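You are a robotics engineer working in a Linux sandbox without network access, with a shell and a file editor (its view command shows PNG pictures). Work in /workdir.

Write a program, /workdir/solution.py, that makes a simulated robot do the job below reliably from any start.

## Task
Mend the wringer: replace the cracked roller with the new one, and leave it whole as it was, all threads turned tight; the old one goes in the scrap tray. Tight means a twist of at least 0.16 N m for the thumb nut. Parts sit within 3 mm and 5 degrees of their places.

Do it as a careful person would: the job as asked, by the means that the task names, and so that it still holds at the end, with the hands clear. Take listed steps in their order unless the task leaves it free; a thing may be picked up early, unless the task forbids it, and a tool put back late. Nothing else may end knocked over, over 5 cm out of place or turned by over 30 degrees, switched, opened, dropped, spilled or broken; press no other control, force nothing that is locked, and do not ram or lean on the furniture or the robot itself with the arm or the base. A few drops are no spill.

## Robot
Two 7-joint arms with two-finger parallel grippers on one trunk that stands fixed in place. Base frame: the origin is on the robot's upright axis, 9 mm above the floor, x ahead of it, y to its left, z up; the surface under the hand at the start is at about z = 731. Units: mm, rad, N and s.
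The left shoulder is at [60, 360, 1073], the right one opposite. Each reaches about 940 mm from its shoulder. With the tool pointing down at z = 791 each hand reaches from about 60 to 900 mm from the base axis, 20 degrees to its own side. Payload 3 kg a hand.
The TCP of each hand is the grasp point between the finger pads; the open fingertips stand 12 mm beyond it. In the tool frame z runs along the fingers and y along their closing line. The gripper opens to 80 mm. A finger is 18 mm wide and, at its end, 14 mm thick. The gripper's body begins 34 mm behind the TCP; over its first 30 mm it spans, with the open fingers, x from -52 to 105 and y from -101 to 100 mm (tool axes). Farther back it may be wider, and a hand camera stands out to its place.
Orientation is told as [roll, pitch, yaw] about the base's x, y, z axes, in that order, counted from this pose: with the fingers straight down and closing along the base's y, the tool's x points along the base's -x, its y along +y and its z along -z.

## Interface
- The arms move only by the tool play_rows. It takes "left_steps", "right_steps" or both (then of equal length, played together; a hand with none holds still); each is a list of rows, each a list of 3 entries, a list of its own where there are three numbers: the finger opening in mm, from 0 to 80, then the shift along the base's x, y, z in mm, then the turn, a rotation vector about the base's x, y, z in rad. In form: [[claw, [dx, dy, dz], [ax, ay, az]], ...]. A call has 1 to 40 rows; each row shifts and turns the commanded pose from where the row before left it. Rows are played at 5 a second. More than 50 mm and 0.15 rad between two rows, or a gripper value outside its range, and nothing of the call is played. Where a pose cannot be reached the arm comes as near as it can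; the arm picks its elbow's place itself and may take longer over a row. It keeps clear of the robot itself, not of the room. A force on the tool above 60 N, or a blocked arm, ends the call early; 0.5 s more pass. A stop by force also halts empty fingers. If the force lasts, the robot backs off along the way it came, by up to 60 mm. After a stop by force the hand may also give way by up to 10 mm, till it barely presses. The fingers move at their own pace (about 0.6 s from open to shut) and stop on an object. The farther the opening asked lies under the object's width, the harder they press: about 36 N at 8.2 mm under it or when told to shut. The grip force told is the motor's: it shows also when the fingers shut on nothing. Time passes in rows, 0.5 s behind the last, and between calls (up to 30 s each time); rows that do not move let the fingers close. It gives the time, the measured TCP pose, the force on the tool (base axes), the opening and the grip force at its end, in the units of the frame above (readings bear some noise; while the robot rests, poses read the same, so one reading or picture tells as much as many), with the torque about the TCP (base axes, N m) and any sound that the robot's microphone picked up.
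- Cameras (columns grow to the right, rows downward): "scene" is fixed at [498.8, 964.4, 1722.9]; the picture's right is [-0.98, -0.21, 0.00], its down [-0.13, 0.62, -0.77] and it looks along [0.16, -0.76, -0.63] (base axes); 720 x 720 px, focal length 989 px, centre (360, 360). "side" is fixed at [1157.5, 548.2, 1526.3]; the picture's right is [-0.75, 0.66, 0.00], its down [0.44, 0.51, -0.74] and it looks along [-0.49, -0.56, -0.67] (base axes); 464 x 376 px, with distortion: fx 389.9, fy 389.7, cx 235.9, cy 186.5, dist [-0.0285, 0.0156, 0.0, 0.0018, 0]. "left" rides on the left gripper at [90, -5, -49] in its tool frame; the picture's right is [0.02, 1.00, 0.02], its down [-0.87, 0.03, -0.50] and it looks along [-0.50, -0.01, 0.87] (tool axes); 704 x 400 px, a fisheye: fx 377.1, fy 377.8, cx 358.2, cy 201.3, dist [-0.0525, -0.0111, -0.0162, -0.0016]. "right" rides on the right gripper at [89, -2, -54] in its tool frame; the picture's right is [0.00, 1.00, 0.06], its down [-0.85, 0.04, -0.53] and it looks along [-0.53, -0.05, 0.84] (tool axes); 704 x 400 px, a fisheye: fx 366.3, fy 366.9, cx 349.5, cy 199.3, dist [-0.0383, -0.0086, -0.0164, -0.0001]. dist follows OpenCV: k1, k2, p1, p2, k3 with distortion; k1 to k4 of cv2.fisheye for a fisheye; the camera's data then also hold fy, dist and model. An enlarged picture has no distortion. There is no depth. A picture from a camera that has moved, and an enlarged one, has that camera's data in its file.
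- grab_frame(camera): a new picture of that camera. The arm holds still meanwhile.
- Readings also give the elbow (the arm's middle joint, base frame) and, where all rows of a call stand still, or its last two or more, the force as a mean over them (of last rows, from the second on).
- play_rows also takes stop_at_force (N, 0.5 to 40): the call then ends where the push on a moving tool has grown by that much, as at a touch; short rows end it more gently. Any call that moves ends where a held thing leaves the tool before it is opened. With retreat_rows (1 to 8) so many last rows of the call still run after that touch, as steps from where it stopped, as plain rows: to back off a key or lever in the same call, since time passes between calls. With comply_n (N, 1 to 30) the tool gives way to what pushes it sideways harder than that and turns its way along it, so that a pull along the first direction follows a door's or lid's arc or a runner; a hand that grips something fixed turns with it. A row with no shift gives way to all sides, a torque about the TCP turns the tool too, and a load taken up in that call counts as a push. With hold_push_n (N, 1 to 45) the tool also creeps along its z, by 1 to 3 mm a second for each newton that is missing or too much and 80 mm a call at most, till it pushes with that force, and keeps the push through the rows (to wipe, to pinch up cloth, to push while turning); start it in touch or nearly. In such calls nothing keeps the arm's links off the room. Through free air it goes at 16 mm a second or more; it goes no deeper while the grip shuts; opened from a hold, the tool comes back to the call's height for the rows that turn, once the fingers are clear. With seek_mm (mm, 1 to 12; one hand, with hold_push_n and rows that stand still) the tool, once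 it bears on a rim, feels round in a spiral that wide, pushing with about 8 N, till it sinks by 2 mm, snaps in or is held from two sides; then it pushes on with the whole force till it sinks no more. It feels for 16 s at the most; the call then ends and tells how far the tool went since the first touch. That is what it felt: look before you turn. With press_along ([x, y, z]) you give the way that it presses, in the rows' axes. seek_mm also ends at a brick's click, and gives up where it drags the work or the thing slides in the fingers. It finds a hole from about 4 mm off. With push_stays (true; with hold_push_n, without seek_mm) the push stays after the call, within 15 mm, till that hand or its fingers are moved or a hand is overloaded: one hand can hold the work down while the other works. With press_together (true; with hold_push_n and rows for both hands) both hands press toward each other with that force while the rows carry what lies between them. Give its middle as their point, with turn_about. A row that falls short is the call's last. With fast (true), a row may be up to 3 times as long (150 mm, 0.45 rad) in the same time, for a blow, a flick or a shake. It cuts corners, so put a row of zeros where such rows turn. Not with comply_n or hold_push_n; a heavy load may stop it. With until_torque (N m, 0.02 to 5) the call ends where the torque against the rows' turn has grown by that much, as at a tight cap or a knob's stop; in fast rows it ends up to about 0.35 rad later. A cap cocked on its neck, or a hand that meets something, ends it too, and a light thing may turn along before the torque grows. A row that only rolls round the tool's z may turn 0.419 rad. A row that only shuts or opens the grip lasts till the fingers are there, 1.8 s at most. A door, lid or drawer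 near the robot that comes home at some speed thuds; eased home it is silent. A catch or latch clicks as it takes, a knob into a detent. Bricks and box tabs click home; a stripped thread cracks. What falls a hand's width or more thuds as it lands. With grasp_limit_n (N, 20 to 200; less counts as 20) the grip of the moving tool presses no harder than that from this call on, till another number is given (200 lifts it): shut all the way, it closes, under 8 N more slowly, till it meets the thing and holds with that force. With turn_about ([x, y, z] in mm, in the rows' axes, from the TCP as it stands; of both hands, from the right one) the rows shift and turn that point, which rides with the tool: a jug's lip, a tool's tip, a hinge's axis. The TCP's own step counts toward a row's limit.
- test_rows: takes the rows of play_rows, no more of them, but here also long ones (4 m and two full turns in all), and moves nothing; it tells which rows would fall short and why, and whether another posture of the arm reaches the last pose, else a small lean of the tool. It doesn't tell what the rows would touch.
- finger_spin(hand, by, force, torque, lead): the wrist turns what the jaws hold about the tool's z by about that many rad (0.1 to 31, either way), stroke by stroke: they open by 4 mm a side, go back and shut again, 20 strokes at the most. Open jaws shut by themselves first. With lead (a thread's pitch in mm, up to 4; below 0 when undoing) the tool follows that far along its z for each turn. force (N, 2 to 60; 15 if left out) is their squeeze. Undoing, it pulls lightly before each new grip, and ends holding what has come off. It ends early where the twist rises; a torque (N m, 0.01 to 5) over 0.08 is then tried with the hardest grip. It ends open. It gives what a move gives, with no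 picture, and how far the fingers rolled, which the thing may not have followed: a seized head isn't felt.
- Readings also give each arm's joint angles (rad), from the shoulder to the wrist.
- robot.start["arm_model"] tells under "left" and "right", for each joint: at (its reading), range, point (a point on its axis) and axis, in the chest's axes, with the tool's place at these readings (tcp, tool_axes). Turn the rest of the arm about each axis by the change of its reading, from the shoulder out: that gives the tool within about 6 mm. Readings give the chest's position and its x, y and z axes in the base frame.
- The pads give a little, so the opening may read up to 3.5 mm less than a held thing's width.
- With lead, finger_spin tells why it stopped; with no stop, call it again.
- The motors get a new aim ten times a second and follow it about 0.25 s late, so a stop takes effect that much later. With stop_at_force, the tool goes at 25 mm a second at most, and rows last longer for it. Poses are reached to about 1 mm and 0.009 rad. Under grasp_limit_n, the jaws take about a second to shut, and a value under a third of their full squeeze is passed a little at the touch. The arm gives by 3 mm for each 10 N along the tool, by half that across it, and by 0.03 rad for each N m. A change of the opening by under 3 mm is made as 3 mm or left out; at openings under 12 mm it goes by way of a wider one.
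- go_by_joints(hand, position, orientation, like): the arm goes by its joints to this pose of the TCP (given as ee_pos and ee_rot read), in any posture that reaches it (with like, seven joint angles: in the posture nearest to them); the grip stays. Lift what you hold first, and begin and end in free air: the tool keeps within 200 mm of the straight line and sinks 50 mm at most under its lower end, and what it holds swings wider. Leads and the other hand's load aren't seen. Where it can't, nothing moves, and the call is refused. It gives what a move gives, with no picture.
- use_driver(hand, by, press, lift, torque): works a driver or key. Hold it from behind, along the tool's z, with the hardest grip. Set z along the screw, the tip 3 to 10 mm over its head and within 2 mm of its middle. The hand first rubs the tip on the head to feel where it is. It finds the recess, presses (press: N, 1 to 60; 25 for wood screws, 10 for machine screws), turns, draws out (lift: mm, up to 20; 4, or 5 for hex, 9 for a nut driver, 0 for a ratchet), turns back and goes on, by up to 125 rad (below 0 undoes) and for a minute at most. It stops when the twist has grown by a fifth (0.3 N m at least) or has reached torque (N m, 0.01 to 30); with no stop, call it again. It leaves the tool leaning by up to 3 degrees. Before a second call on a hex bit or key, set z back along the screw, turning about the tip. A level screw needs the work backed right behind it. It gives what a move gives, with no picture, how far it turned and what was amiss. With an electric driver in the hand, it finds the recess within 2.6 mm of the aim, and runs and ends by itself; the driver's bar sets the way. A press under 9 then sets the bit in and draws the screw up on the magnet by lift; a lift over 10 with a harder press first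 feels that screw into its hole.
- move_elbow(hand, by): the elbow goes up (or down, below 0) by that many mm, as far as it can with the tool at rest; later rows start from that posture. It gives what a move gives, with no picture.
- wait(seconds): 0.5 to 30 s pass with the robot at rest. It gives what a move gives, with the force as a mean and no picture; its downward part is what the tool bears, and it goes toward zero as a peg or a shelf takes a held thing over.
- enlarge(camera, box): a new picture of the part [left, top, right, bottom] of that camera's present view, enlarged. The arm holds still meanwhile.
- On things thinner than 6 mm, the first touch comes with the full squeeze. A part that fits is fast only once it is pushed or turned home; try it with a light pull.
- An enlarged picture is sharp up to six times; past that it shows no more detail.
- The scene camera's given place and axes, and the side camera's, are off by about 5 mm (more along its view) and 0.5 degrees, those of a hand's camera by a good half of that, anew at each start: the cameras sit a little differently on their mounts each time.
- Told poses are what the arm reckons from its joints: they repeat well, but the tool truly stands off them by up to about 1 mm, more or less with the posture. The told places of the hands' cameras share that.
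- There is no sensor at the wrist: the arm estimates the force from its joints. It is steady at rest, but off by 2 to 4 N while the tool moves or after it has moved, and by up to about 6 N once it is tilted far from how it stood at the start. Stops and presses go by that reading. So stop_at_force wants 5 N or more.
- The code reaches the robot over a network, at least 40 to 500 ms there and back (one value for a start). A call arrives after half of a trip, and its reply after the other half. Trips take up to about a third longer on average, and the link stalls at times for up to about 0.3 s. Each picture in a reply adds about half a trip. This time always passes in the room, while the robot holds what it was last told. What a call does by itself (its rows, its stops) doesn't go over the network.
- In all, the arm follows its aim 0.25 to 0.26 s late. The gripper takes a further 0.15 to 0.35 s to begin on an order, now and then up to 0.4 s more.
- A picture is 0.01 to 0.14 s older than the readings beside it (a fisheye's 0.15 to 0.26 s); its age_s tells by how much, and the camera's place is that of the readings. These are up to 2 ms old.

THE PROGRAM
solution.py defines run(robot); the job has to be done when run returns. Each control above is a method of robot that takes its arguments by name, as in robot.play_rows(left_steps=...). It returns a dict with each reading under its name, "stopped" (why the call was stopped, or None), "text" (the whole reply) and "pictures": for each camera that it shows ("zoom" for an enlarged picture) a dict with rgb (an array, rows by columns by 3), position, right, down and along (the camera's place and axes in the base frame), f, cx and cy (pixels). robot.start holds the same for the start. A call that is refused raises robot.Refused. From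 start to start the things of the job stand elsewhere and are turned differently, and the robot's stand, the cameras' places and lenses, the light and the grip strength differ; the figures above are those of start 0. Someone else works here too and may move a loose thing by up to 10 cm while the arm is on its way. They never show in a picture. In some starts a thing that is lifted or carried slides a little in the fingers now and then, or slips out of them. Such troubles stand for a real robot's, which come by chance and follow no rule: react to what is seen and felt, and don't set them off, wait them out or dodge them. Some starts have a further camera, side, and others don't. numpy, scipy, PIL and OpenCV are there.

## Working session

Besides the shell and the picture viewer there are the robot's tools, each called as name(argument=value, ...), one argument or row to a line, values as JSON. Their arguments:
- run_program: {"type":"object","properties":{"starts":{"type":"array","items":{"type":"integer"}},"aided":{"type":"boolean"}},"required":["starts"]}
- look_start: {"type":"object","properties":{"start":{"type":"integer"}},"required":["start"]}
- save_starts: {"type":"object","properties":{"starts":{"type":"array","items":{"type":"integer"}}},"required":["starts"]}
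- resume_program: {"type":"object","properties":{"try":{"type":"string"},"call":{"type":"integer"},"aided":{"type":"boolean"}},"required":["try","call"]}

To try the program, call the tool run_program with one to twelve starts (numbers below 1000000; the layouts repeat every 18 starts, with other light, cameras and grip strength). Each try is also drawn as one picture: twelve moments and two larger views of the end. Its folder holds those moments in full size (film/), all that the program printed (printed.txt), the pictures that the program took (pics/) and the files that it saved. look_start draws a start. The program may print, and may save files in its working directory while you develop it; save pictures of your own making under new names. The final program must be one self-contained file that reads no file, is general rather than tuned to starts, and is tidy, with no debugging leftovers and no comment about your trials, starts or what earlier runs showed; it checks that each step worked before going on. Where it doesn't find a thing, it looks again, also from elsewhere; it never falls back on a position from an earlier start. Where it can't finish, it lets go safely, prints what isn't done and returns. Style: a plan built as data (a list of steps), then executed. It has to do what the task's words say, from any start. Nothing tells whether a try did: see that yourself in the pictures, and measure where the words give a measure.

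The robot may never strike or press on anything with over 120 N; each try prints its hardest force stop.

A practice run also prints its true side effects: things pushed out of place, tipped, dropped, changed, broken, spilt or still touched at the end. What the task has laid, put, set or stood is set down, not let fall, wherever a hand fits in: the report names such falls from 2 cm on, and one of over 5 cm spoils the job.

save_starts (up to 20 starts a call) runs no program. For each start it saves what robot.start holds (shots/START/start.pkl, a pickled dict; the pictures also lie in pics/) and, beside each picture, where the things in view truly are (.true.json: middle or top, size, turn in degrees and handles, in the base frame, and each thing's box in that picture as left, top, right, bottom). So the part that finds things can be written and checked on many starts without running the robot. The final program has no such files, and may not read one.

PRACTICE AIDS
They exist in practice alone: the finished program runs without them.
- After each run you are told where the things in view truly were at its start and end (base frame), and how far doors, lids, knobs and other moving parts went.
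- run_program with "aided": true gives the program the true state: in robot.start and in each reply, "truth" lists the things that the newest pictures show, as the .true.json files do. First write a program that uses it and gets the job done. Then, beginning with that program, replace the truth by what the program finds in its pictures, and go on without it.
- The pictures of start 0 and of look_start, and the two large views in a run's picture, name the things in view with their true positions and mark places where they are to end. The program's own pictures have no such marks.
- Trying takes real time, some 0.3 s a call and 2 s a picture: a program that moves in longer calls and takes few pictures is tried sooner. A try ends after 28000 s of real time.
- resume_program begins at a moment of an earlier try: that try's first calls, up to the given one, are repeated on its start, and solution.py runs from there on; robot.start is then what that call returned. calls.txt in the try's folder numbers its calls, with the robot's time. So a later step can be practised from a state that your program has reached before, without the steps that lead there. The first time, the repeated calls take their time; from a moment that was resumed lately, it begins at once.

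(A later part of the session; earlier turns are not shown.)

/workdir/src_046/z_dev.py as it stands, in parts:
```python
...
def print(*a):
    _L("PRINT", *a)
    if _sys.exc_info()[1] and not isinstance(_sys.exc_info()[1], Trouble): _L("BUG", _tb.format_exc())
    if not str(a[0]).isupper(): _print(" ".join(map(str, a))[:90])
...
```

run_program(
  starts=[172,173,174,176,177,178,179,180,181,182,183,193],
)

```text
start 172: the program ran to its end; ended at 957 s after 431 calls; force stops 0; side effects: none; picture: runs/046_start172/film.png
truly, at the start (base frame, mm): new roller middle [658.0, 314.0, 753.0], turned -87.0 degrees; bearing block middle [763.0, 165.0, 871.0], turned -83.0 degrees; bearing block middle [790.0, -60.0, 871.0], turned -83.0 degrees; pressure bar middle [776.0, 53.0, 901.0], turned -83.0 degrees; thumb nut middle [759.0, 195.0, 915.0], turned -83.0 degrees; thumb nut middle [793.0, -90.0, 915.0], turned -83.0 degrees; cracked roller middle [776.0, 53.0, 843.0], turned -83.0 degrees; scrap tray top [656.0, -242.0, 738.0], turned -88.0 degrees; scrap tray middle [656.0, -242.0, 748.0], turned -88.0 degrees
truly, at the end (base frame, mm): new roller middle [776.0, 53.0, 843.0], turned -83.0 degrees; bearing block middle [763.0, 166.0, 871.0], turned -83.0 degrees; bearing block middle [790.0, -60.0, 871.0], turned -83.0 degrees; pressure bar middle [776.0, 53.0, 901.0], turned -83.0 degrees; thumb nut middle [759.0, 195.0, 915.0], turned -22.0 degrees; thumb nut middle [793.0, -90.0, 915.0], turned -52.0 degrees; cracked roller middle [657.0, -242.0, 756.0], turned -88.0 degrees; scrap tray top [656.0, -242.0, 738.0], turned -88.0 degrees; roller cradle middle [584.0, 286.0, 740.0], turned -89.0 degrees
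truly, parts that move: wringer crank turns from 0 (shut) to 360 (open) degrees: -0 at the start, -0 to -0 on the way, -0 at the end
The wringer is mended.

start 173: the program ran to its end; ended at 1244 s after 531 calls; force stops 0; side effects: none; picture: runs/046_start173/film.png
truly, at the start (base frame, mm): new roller middle [709.0, 208.0, 755.0], turned -107.0 degrees; bearing block middle [775.0, 2.0, 870.0], turned -94.0 degrees; bearing block middle [760.0, -222.0, 870.0], turned -94.0 degrees; pressure bar middle [768.0, -110.0, 899.0], turned -94.0 degrees; thumb nut middle [777.0, 32.0, 913.0], turned -94.0 degrees; thumb nut middle [758.0, -252.0, 913.0], turned -94.0 degrees; cracked roller middle [768.0, -110.0, 842.0], turned -94.0 degrees; scrap tray top [615.0, -373.0, 737.0], turned -105.0 degrees; wringer crank middle [766.0, -127.0, 807.0], turned to -0.0 degrees (shut 0.0, open 360.0)
truly, at the end (base frame, mm): new roller middle [768.0, -109.0, 841.0], turned -94.0 degrees; bearing block middle [775.0, 3.0, 869.0], turned -94.0 degrees; bearing block middle [760.0, -222.0, 869.0], turned -94.0 degrees; pressure bar middle [767.0, -109.0, 899.0], turned -94.0 degrees; thumb nut middle [777.0, 32.0, 913.0], turned -157.0 degrees; thumb nut middle [758.0, -252.0, 913.0], turned -95.0 degrees; cracked roller middle [620.0, -377.0, 756.0], turned -104.0 degrees; scrap tray top [615.0, -373.0, 737.0], turned -105.0 degrees; scrap tray middle [615.0, -373.0, 747.0], turned -105.0 degrees
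truly, parts that move: wringer crank turns from 0 (shut) to 360 (open) degrees: -0 at the start, -0 to -0 on the way, -0 at the end
The wringer is mended.

start 174: the program ran to its end; ended at 926 s after 431 calls; force stops 0; side effects: none; picture: runs/046_start174/film.png
truly, at the start (base frame, mm): new roller middle [734.0, 388.0, 761.0], turned -109.0 degrees; bearing block middle [777.0, 130.0, 876.0], turned -84.0 degrees; bearing block middle [802.0, -96.0, 876.0], turned -84.0 degrees; pressure bar middle [789.0, 17.0, 906.0], turned -84.0 degrees; thumb nut middle [773.0, 160.0, 920.0], turned -84.0 degrees; thumb nut middle [805.0, -126.0, 920.0], turned -84.0 degrees; cracked roller middle [789.0, 17.0, 848.0], turned -84.0 degrees; scrap tray top [677.0, -268.0, 742.0], turned -91.0 degrees; scrap tray middle [677.0, -268.0, 753.0], turned -91.0 degrees
truly, at the end (base frame, mm): new roller middle [790.0, 16.0, 848.0], turned -84.0 degrees; bearing block middle [776.0, 130.0, 876.0], turned -84.0 degrees; bearing block middle [802.0, -97.0, 876.0], turned -84.0 degrees; pressure bar middle [789.0, 17.0, 906.0], turned -84.0 degrees; thumb nut middle [773.0, 160.0, 920.0], turned -51.0 degrees; thumb nut middle [805.0, -126.0, 920.0], turned 10.0 degrees; cracked roller middle [679.0, -268.0, 761.0], turned -91.0 degrees; scrap tray top [677.0, -268.0, 742.0], turned -91.0 degrees
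truly, parts that move: wringer crank turns from 0 (shut) to 360 (open) degrees: -0 at the start, -0 to -0 on the way, -0 at the end
The wringer is mended.

start 176: the program ran to its end; ended at 944 s after 441 calls; force stops 0; side effects: none; picture: runs/046_start176/film.png
truly, at the start (base frame, mm): new roller middle [684.0, 335.0, 772.0], turned -99.0 degrees; bearing block middle [783.0, 100.0, 889.0], turned -88.0 degrees; bearing block middle [793.0, -136.0, 889.0], turned -88.0 degrees; pressure bar middle [788.0, -18.0, 920.0], turned -88.0 degrees; thumb nut middle [782.0, 132.0, 934.0], turned -88.0 degrees; thumb nut middle [794.0, -167.0, 934.0], turned -88.0 degrees; cracked roller middle [788.0, -18.0, 860.0], turned -88.0 degrees; scrap tray top [655.0, -295.0, 750.0], turned -85.0 degrees; roller cradle middle [685.0, 335.0, 753.0], turned -99.0 degrees
truly, at the end (base frame, mm): new roller middle [789.0, -17.0, 860.0], turned -87.0 degrees; bearing block middle [783.0, 101.0, 889.0], turned -88.0 degrees; bearing block middle [792.0, -136.0, 889.0], turned -88.0 degrees; pressure bar middle [788.0, -17.0, 920.0], turned -87.0 degrees; thumb nut middle [782.0, 132.0, 934.0], turned -94.0 degrees; thumb nut middle [794.0, -167.0, 934.0], turned -78.0 degrees; cracked roller middle [654.0, -296.0, 770.0], turned -86.0 degrees; scrap tray top [655.0, -295.0, 750.0], turned -85.0 degrees
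truly, parts that move: wringer crank turns from 0 (shut) to 360 (open) degrees: -0 at the start, -0 to -0 on the way, -0 at the end
The wringer is mended.

start 177: the program ran to its end; ended at 1384 s after 590 calls; force stops 0; side effects: none; picture: runs/046_start177/film.png
truly, at the start (base frame, mm): new roller middle [680.0, 98.0, 774.0], turned -90.0 degrees; bearing block middle [779.0, -16.0, 888.0], turned -94.0 degrees; bearing block middle [761.0, -244.0, 888.0], turned -94.0 degrees; pressure bar middle [770.0, -130.0, 918.0], turned -94.0 degrees; thumb nut middle [781.0, 14.0, 932.0], turned -94.0 degrees; thumb nut middle [759.0, -274.0, 932.0], turned -94.0 degrees; cracked roller middle [770.0, -130.0, 859.0], turned -94.0 degrees; scrap tray top [615.0, -396.0, 753.0], turned -86.0 degrees; roller cradle middle [680.0, 98.0, 756.0], turned -90.0 degrees; scrap tray middle [615.0, -396.0, 764.0], turned -86.0 degrees; wringer crank middle [769.0, -148.0, 825.0], turned to -0.0 degrees (shut 0.0, open 360.0)
truly, at the end (base frame, mm): new roller middle [769.0, -130.0, 859.0], turned -94.0 degrees; bearing block middle [778.0, -16.0, 888.0], turned -94.0 degrees; bearing block middle [762.0, -245.0, 888.0], turned -94.0 degrees; pressure bar middle [770.0, -131.0, 917.0], turned -94.0 degrees; thumb nut middle [781.0, 14.0, 932.0], turned -139.0 degrees; thumb nut middle [759.0, -274.0, 932.0], turned 144.0 degrees; cracked roller middle [618.0, -398.0, 772.0], turned -86.0 degrees; scrap tray top [615.0, -396.0, 753.0], turned -86.0 degrees; scrap tray middle [615.0, -396.0, 764.0], turned -86.0 degrees
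truly, parts that move: wringer crank turns from 0 (shut) to 360 (open) degrees: -0 at the start, -0 to -0 on the way, -0 at the end
The wringer is mended.

start 178: the program ran to its end; ended at 1036 s after 503 calls; force stops 0; side effects: none; picture: runs/046_start178/film.png
truly, at the start (base frame, mm): new roller middle [733.0, 378.0, 762.0], turned -116.0 degrees; bearing block middle [775.0, 125.0, 879.0], turned -84.0 degrees; bearing block middle [797.0, -97.0, 879.0], turned -84.0 degrees; pressure bar middle [786.0, 14.0, 909.0], turned -84.0 degrees; thumb nut middle [772.0, 155.0, 922.0], turned -84.0 degrees; thumb nut middle [800.0, -126.0, 922.0], turned -84.0 degrees; cracked roller middle [786.0, 14.0, 852.0], turned -84.0 degrees; scrap tray top [671.0, -270.0, 748.0], turned -94.0 degrees; scrap tray middle [671.0, -270.0, 758.0], turned -94.0 degrees
truly, at the end (base frame, mm): new roller middle [785.0, 15.0, 851.0], turned -84.0 degrees; bearing block middle [775.0, 126.0, 879.0], turned -84.0 degrees; bearing block middle [797.0, -97.0, 879.0], turned -85.0 degrees; pressure bar middle [787.0, 13.0, 908.0], turned -85.0 degrees; thumb nut middle [772.0, 155.0, 922.0], turned -144.0 degrees; thumb nut middle [800.0, -126.0, 922.0], turned -130.0 degrees; cracked roller middle [673.0, -270.0, 767.0], turned -94.0 degrees; scrap tray top [671.0, -270.0, 748.0], turned -94.0 degrees
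truly, parts that move: wringer crank turns from 0 (shut) to 360 (open) degrees: -0 at the start, -0 to -0 on the way, -0 at the end
install new roller: the new roller does not go into its seat as it was held
The wringer is mended.

start 179: the program ran to its end; ended at 1010 s after 434 calls; force stops 0; side effects: none; picture: runs/046_start179/film.png
truly, at the start (base frame, mm): new roller middle [711.0, 298.0, 761.0], turned -95.0 degrees; bearing block middle [770.0, 141.0, 874.0], turned -85.0 degrees; bearing block middle [790.0, -84.0, 874.0], turned -85.0 degrees; pressure bar middle [780.0, 28.0, 904.0], turned -85.0 degrees; thumb nut middle [767.0, 171.0, 917.0], turned -85.0 degrees; thumb nut middle [793.0, -114.0, 917.0], turned -85.0 degrees; cracked roller middle [780.0, 28.0, 846.0], turned -85.0 degrees; scrap tray top [661.0, -263.0, 741.0], turned -72.0 degrees; scrap tray middle [661.0, -263.0, 751.0], turned -72.0 degrees
truly, at the end (base frame, mm): new roller middle [780.0, 28.0, 846.0], turned -85.0 degrees; bearing block middle [770.0, 141.0, 874.0], turned -85.0 degrees; bearing block middle [790.0, -85.0, 874.0], turned -85.0 degrees; pressure bar middle [781.0, 29.0, 903.0], turned -85.0 degrees; thumb nut middle [767.0, 171.0, 917.0], turned 18.0 degrees; thumb nut middle [793.0, -114.0, 917.0], turned -11.0 degrees; cracked roller middle [661.0, -262.0, 760.0], turned -72.0 degrees; scrap tray top [662.0, -262.0, 741.0], turned -72.0 degrees
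truly, parts that move: wringer crank turns from 0 (shut) to 360 (open) degrees: -0 at the start, -0 to -0 on the way, -0 at the end
The wringer is mended.

start 180: the program ran to its end; ended at 1050 s after 508 calls; force stops 0; side effects: none; picture: runs/046_start180/film.png
truly, at the start (base frame, mm): new roller middle [792.0, 205.0, 749.0], turned -101.0 degrees; bearing block middle [792.0, -29.0, 867.0], turned -96.0 degrees; bearing block middle [769.0, -252.0, 867.0], turned -96.0 degrees; pressure bar middle [780.0, -141.0, 897.0], turned -96.0 degrees; thumb nut middle [795.0, 1.0, 910.0], turned -96.0 degrees; thumb nut middle [766.0, -282.0, 910.0], turned -96.0 degrees; cracked roller middle [780.0, -141.0, 839.0], turned -96.0 degrees; scrap tray top [601.0, -423.0, 735.0], turned -106.0 degrees; scrap tray middle [601.0, -423.0, 745.0], turned -106.0 degrees
truly, at the end (base frame, mm): new roller middle [780.0, -140.0, 839.0], turned -96.0 degrees; bearing block middle [792.0, -29.0, 867.0], turned -96.0 degrees; bearing block middle [769.0, -253.0, 867.0], turned -96.0 degrees; pressure bar middle [780.0, -141.0, 896.0], turned -96.0 degrees; thumb nut middle [795.0, 1.0, 910.0], turned -107.0 degrees; thumb nut middle [766.0, -282.0, 910.0], turned -165.0 degrees; cracked roller middle [585.0, -419.0, 754.0], turned -106.0 degrees; scrap tray top [601.0, -423.0, 735.0], turned -106.0 degrees; scrap tray middle [601.0, -423.0, 745.0], turned -106.0 degrees
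truly, parts that move: wringer crank turns from 0 (shut) to 360 (open) degrees: -0 at the start, -0 to -0 on the way, -0 at the end
The wringer is mended.

start 181: the program ran to its end; ended at 867 s after 417 calls; force stops 0; side effects: none; picture: runs/046_start181/film.png
truly, at the start (base frame, mm): new roller middle [650.0, 145.0, 764.0], turned -121.0 degrees; bearing block middle [777.0, 71.0, 888.0], turned -90.0 degrees; bearing block middle [775.0, -165.0, 888.0], turned -90.0 degrees; pressure bar middle [776.0, -47.0, 919.0], turned -90.0 degrees; thumb nut middle [778.0, 103.0, 934.0], turned -90.0 degrees; thumb nut middle [775.0, -197.0, 934.0], turned -90.0 degrees; cracked roller middle [776.0, -47.0, 859.0], turned -90.0 degrees; scrap tray top [629.0, -317.0, 749.0], turned -95.0 degrees; roller cradle middle [632.0, 214.0, 751.0], turned -118.0 degrees; scrap tray middle [629.0, -317.0, 759.0], turned -95.0 degrees
truly, at the end (base frame, mm): new roller middle [777.0, -48.0, 858.0], turned -90.0 degrees; bearing block middle [777.0, 72.0, 888.0], turned -90.0 degrees; bearing block middle [775.0, -166.0, 888.0], turned -90.0 degrees; pressure bar middle [775.0, -48.0, 919.0], turned -90.0 degrees; thumb nut middle [778.0, 103.0, 934.0], turned -50.0 degrees; thumb nut middle [775.0, -197.0, 934.0], turned -104.0 degrees; cracked roller middle [631.0, -318.0, 768.0], turned -95.0 degrees; scrap tray top [631.0, -317.0, 749.0], turned -95.0 degrees; scrap tray middle [631.0, -317.0, 759.0], turned -95.0 degrees
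truly, parts that move: wringer crank turns from 0 (shut) to 360 (open) degrees: -0 at the start, -0 to -0 on the way, -0 at the end
install new roller: the fingers met something over the new roller
The wringer is mended.

start 182: the program ran to its end; ended at 1033 s after 458 calls; force stops 0; side effects: none; picture: runs/046_start182/film.png
truly, at the start (base frame, mm): new roller middle [664.0, 267.0, 748.0], turned -59.0 degrees; bearing block middle [787.0, 26.0, 865.0], turned -91.0 degrees; bearing block middle [783.0, -197.0, 865.0], turned -91.0 degrees; pressure bar middle [785.0, -85.0, 894.0], turned -91.0 degrees; thumb nut middle [788.0, 56.0, 908.0], turned -91.0 degrees; thumb nut middle [782.0, -226.0, 908.0], turned -91.0 degrees; cracked roller middle [785.0, -85.0, 837.0], turned -91.0 degrees; scrap tray top [636.0, -361.0, 734.0], turned -99.0 degrees; scrap tray middle [636.0, -361.0, 744.0], turned -99.0 degrees; wringer crank middle [785.0, -102.0, 803.0], turned to -0.0 degrees (shut 0.0, open 360.0); roller cradle middle [729.0, 304.0, 736.0], turned -40.0 degrees
truly, at the end (base frame, mm): new roller middle [785.0, -85.0, 837.0], turned -91.0 degrees; bearing block middle [787.0, 27.0, 865.0], turned -91.0 degrees; bearing block middle [783.0, -197.0, 865.0], turned -91.0 degrees; pressure bar middle [785.0, -86.0, 894.0], turned -91.0 degrees; thumb nut middle [788.0, 56.0, 908.0], turned -57.0 degrees; thumb nut middle [782.0, -226.0, 908.0], turned -103.0 degrees; cracked roller middle [642.0, -361.0, 752.0], turned -99.0 degrees; scrap tray top [636.0, -361.0, 734.0], turned -99.0 degrees; scrap tray middle [636.0, -361.0, 744.0], turned -99.0 degrees
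truly, parts that move: wringer crank turns from 0 (shut) to 360 (open) degrees: -0 at the start, -0 to -0 on the way, -0 at the end
The wringer is mended.

start 183: the program ran to its end; ended at 847 s after 417 calls; force stops 0; side effects: none; picture: runs/046_start183/film.png
truly, at the start (base frame, mm): new roller middle [708.0, 174.0, 752.0], turned -89.0 degrees; bearing block middle [780.0, 44.0, 870.0], turned -90.0 degrees; bearing block middle [780.0, -181.0, 870.0], turned -90.0 degrees; pressure bar middle [780.0, -68.0, 900.0], turned -90.0 degrees; thumb nut middle [780.0, 74.0, 914.0], turned -90.0 degrees; thumb nut middle [780.0, -211.0, 914.0], turned -90.0 degrees; cracked roller middle [780.0, -68.0, 842.0], turned -90.0 degrees; scrap tray top [626.0, -374.0, 738.0], turned -80.0 degrees; scrap tray middle [626.0, -374.0, 748.0], turned -80.0 degrees
truly, at the end (base frame, mm): new roller middle [779.0, -67.0, 842.0], turned -90.0 degrees; bearing block middle [781.0, 45.0, 870.0], turned -90.0 degrees; bearing block middle [780.0, -181.0, 870.0], turned -90.0 degrees; pressure bar middle [780.0, -69.0, 900.0], turned -90.0 degrees; thumb nut middle [780.0, 74.0, 914.0], turned -146.0 degrees; thumb nut middle [780.0, -211.0, 914.0], turned -155.0 degrees; cracked roller middle [631.0, -374.0, 757.0], turned -80.0 degrees; scrap tray top [626.0, -374.0, 738.0], turned -80.0 degrees; scrap tray middle [626.0, -374.0, 748.0], turned -80.0 degrees
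truly, parts that move: wringer crank turns from 0 (shut) to 360 (open) degrees: -0 at the start, -0 to -0 on the way, -0 at the end
The wringer is mended.

start 193: the program ran to its end; ended at 964 s after 449 calls; force stops 0; side effects: none; picture: runs/046_start193/film.png
truly, at the start (base frame, mm): new roller middle [304.0, 559.0, 768.0], turned -54.0 degrees; bearing block middle [563.0, 557.0, 878.0], turned -49.0 degrees; bearing block middle [708.0, 389.0, 878.0], turned -49.0 degrees; pressure bar middle [635.0, 473.0, 907.0], turned -49.0 degrees; thumb nut middle [544.0, 580.0, 921.0], turned -49.0 degrees; thumb nut middle [727.0, 366.0, 921.0], turned -49.0 degrees; cracked roller middle [635.0, 473.0, 850.0], turned -49.0 degrees; scrap tray top [707.0, 176.0, 747.0], turned -49.0 degrees; roller cradle middle [304.0, 559.0, 750.0], turned -54.0 degrees; wringer crank middle [646.0, 460.0, 817.0], turned to -0.0 degrees (shut 0.0, open 360.0); scrap tray middle [707.0, 176.0, 757.0], turned -49.0 degrees
truly, at the end (base frame, mm): new roller middle [635.0, 473.0, 850.0], turned -49.0 degrees; bearing block middle [563.0, 557.0, 878.0], turned -49.0 degrees; bearing block middle [708.0, 389.0, 878.0], turned -49.0 degrees; pressure bar middle [635.0, 474.0, 907.0], turned -49.0 degrees; thumb nut middle [544.0, 580.0, 921.0], turned -105.0 degrees; thumb nut middle [727.0, 366.0, 921.0], turned -115.0 degrees; cracked roller middle [710.0, 176.0, 766.0], turned -49.0 degrees; scrap tray top [707.0, 176.0, 747.0], turned -49.0 degrees; roller cradle middle [304.0, 559.0, 750.0], turned -54.0 degrees; wringer crank middle [646.0, 460.0, 817.0], turned to -0.0 degrees (shut 0.0, open 360.0)
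truly, parts that move: wringer crank turns from 0 (shut) to 360 (open) degrees: -0 at the start, -0 to -0 on the way, -0 at the end
The wringer is mended.
```

```bash
cd /workdir; md5sum solution.py final_046.py; python - <<'E'
import glob
from PIL import Image, ImageDraw
for s in (172,173,174,176,177,178,179,180,181,182,183,193):
    f=sorted(glob.glob(f'runs/046_start{s}/pics/*.png')); print(s,len(f),sum('zoom' not in x and '000_' not in x for x in f))
for s in (173,177):
    f=[x for x in sorted(glob.glob(f'runs/046_start{s}/pics/*.png')) if '000_' not in x][15:]
    W=125;C=12;M=Image.new('RGB',(C*W,((len(f)+C-1)//C)*W))
    for i,x in enumerate(f):
        im=Image.open(x).convert('RGB'); im.thumbnail((W,W)); ImageDraw.Draw(im).text((2,2),x.split('/')[-1][:3],fill=(255,255,0)); M.paste(im,(i%C*W,i//C*W))
    M.save(f'v/m{s}.jpg',quality=88)
E
```

```text
23336b7ae3f6bb931ba69ee2fe5d27ce  solution.py
23336b7ae3f6bb931ba69ee2fe5d27ce  final_046.py
172 71 5
173 68 4
174 68 4
176 70 4
177 85 7
178 79 5
179 68 4
180 68 4
181 69 4
182 68 4
183 68 4
193 72 5
```

View /workdir/v/m173.jpg

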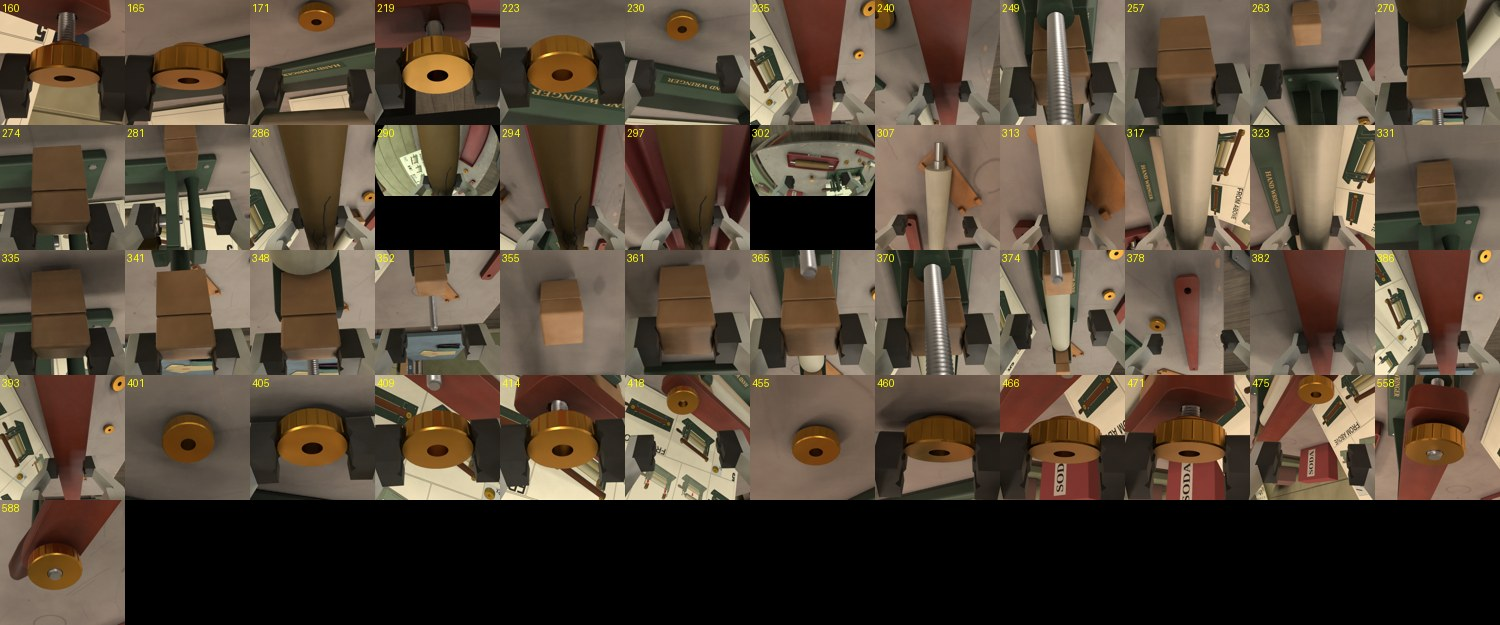

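View /workdir/v/m177.jpg

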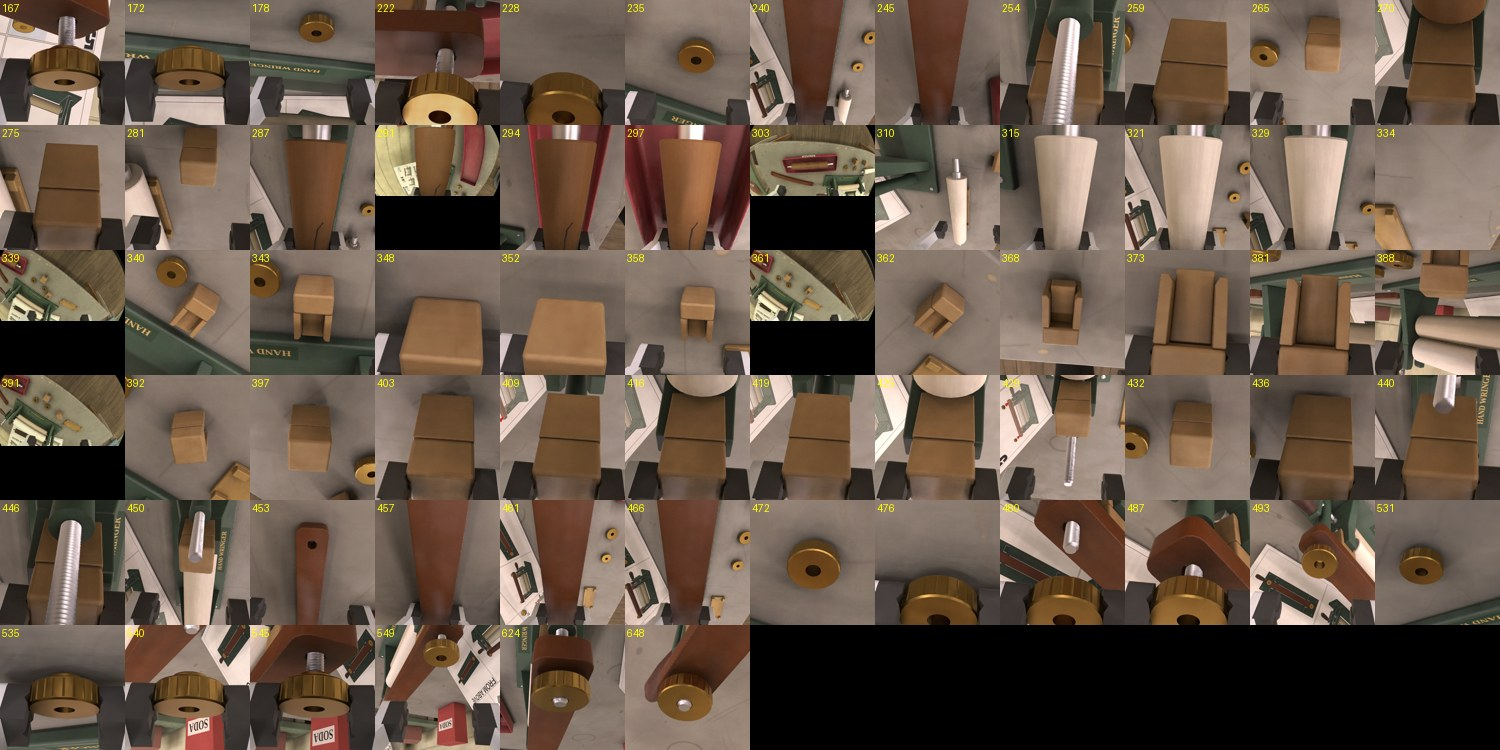

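```bash
cd /workdir && python - <<'E'
import glob
from PIL import Image, ImageDraw
W=200;M=Image.new('RGB',(6*W,3*W))
for r,s in enumerate((172,178,193)):
    f=[x for x in sorted(glob.glob(f'runs/046_start{s}/pics/*.png')) if '000_' not in x]
    w=[i for i,x in enumerate(f) if 'zoom' not in x]; print(s,[f[i].split('/')[-1] for i in w])
    for c,x in enumerate(f[w[-1]-2:w[-1]+4]):
        im=Image.open(x).convert('RGB'); im.thumbnail((W,W)); ImageDraw.Draw(im).text((2,2),f"{s} "+x.split('/')[-1][:3],fill=(255,255,0)); M.paste(im,(c*W,r*W))
M.save('v/a.jpg',quality=88)
E
grep -nE "open\(|pickle|truth|start [0-9]" solution.py; md5sum solution.py final_046.py
```

```text
172 ['067_right.png', '073_left.png', '243_right.png', '255_right.png', '397_left.png']
178 ['062_right.png', '068_left.png', '255_right.png', '267_right.png', '321_left.png']
193 ['069_left.png', '074_left.png', '233_left.png', '245_left.png', '391_left.png']
23336b7ae3f6bb931ba69ee2fe5d27ce  solution.py
23336b7ae3f6bb931ba69ee2fe5d27ce  final_046.py
```

View /workdir/v/a.jpg

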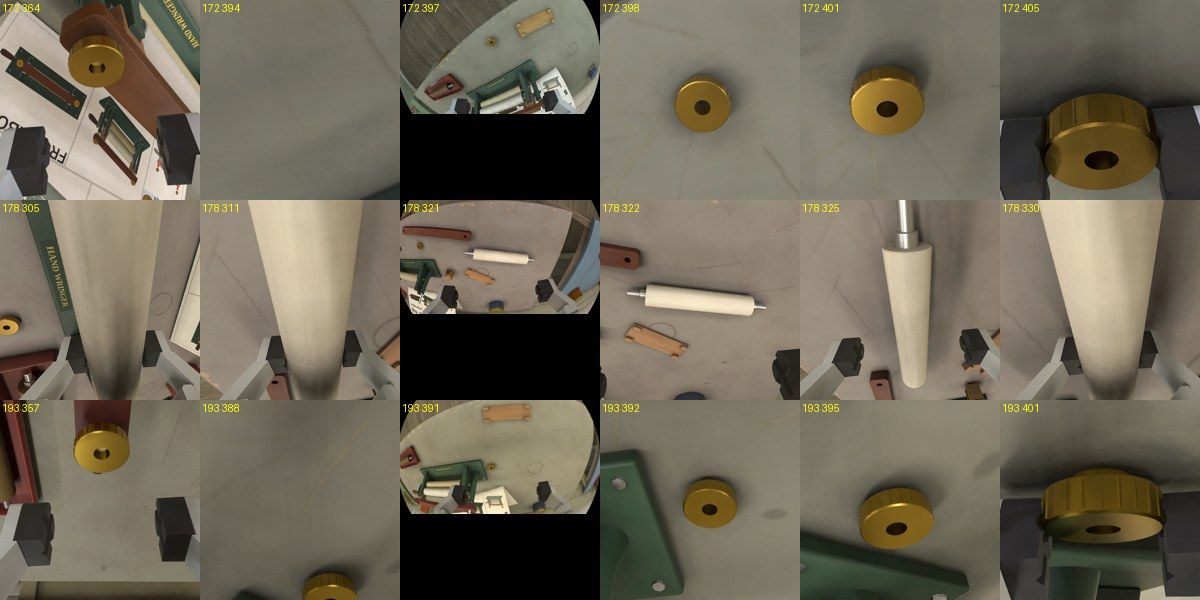

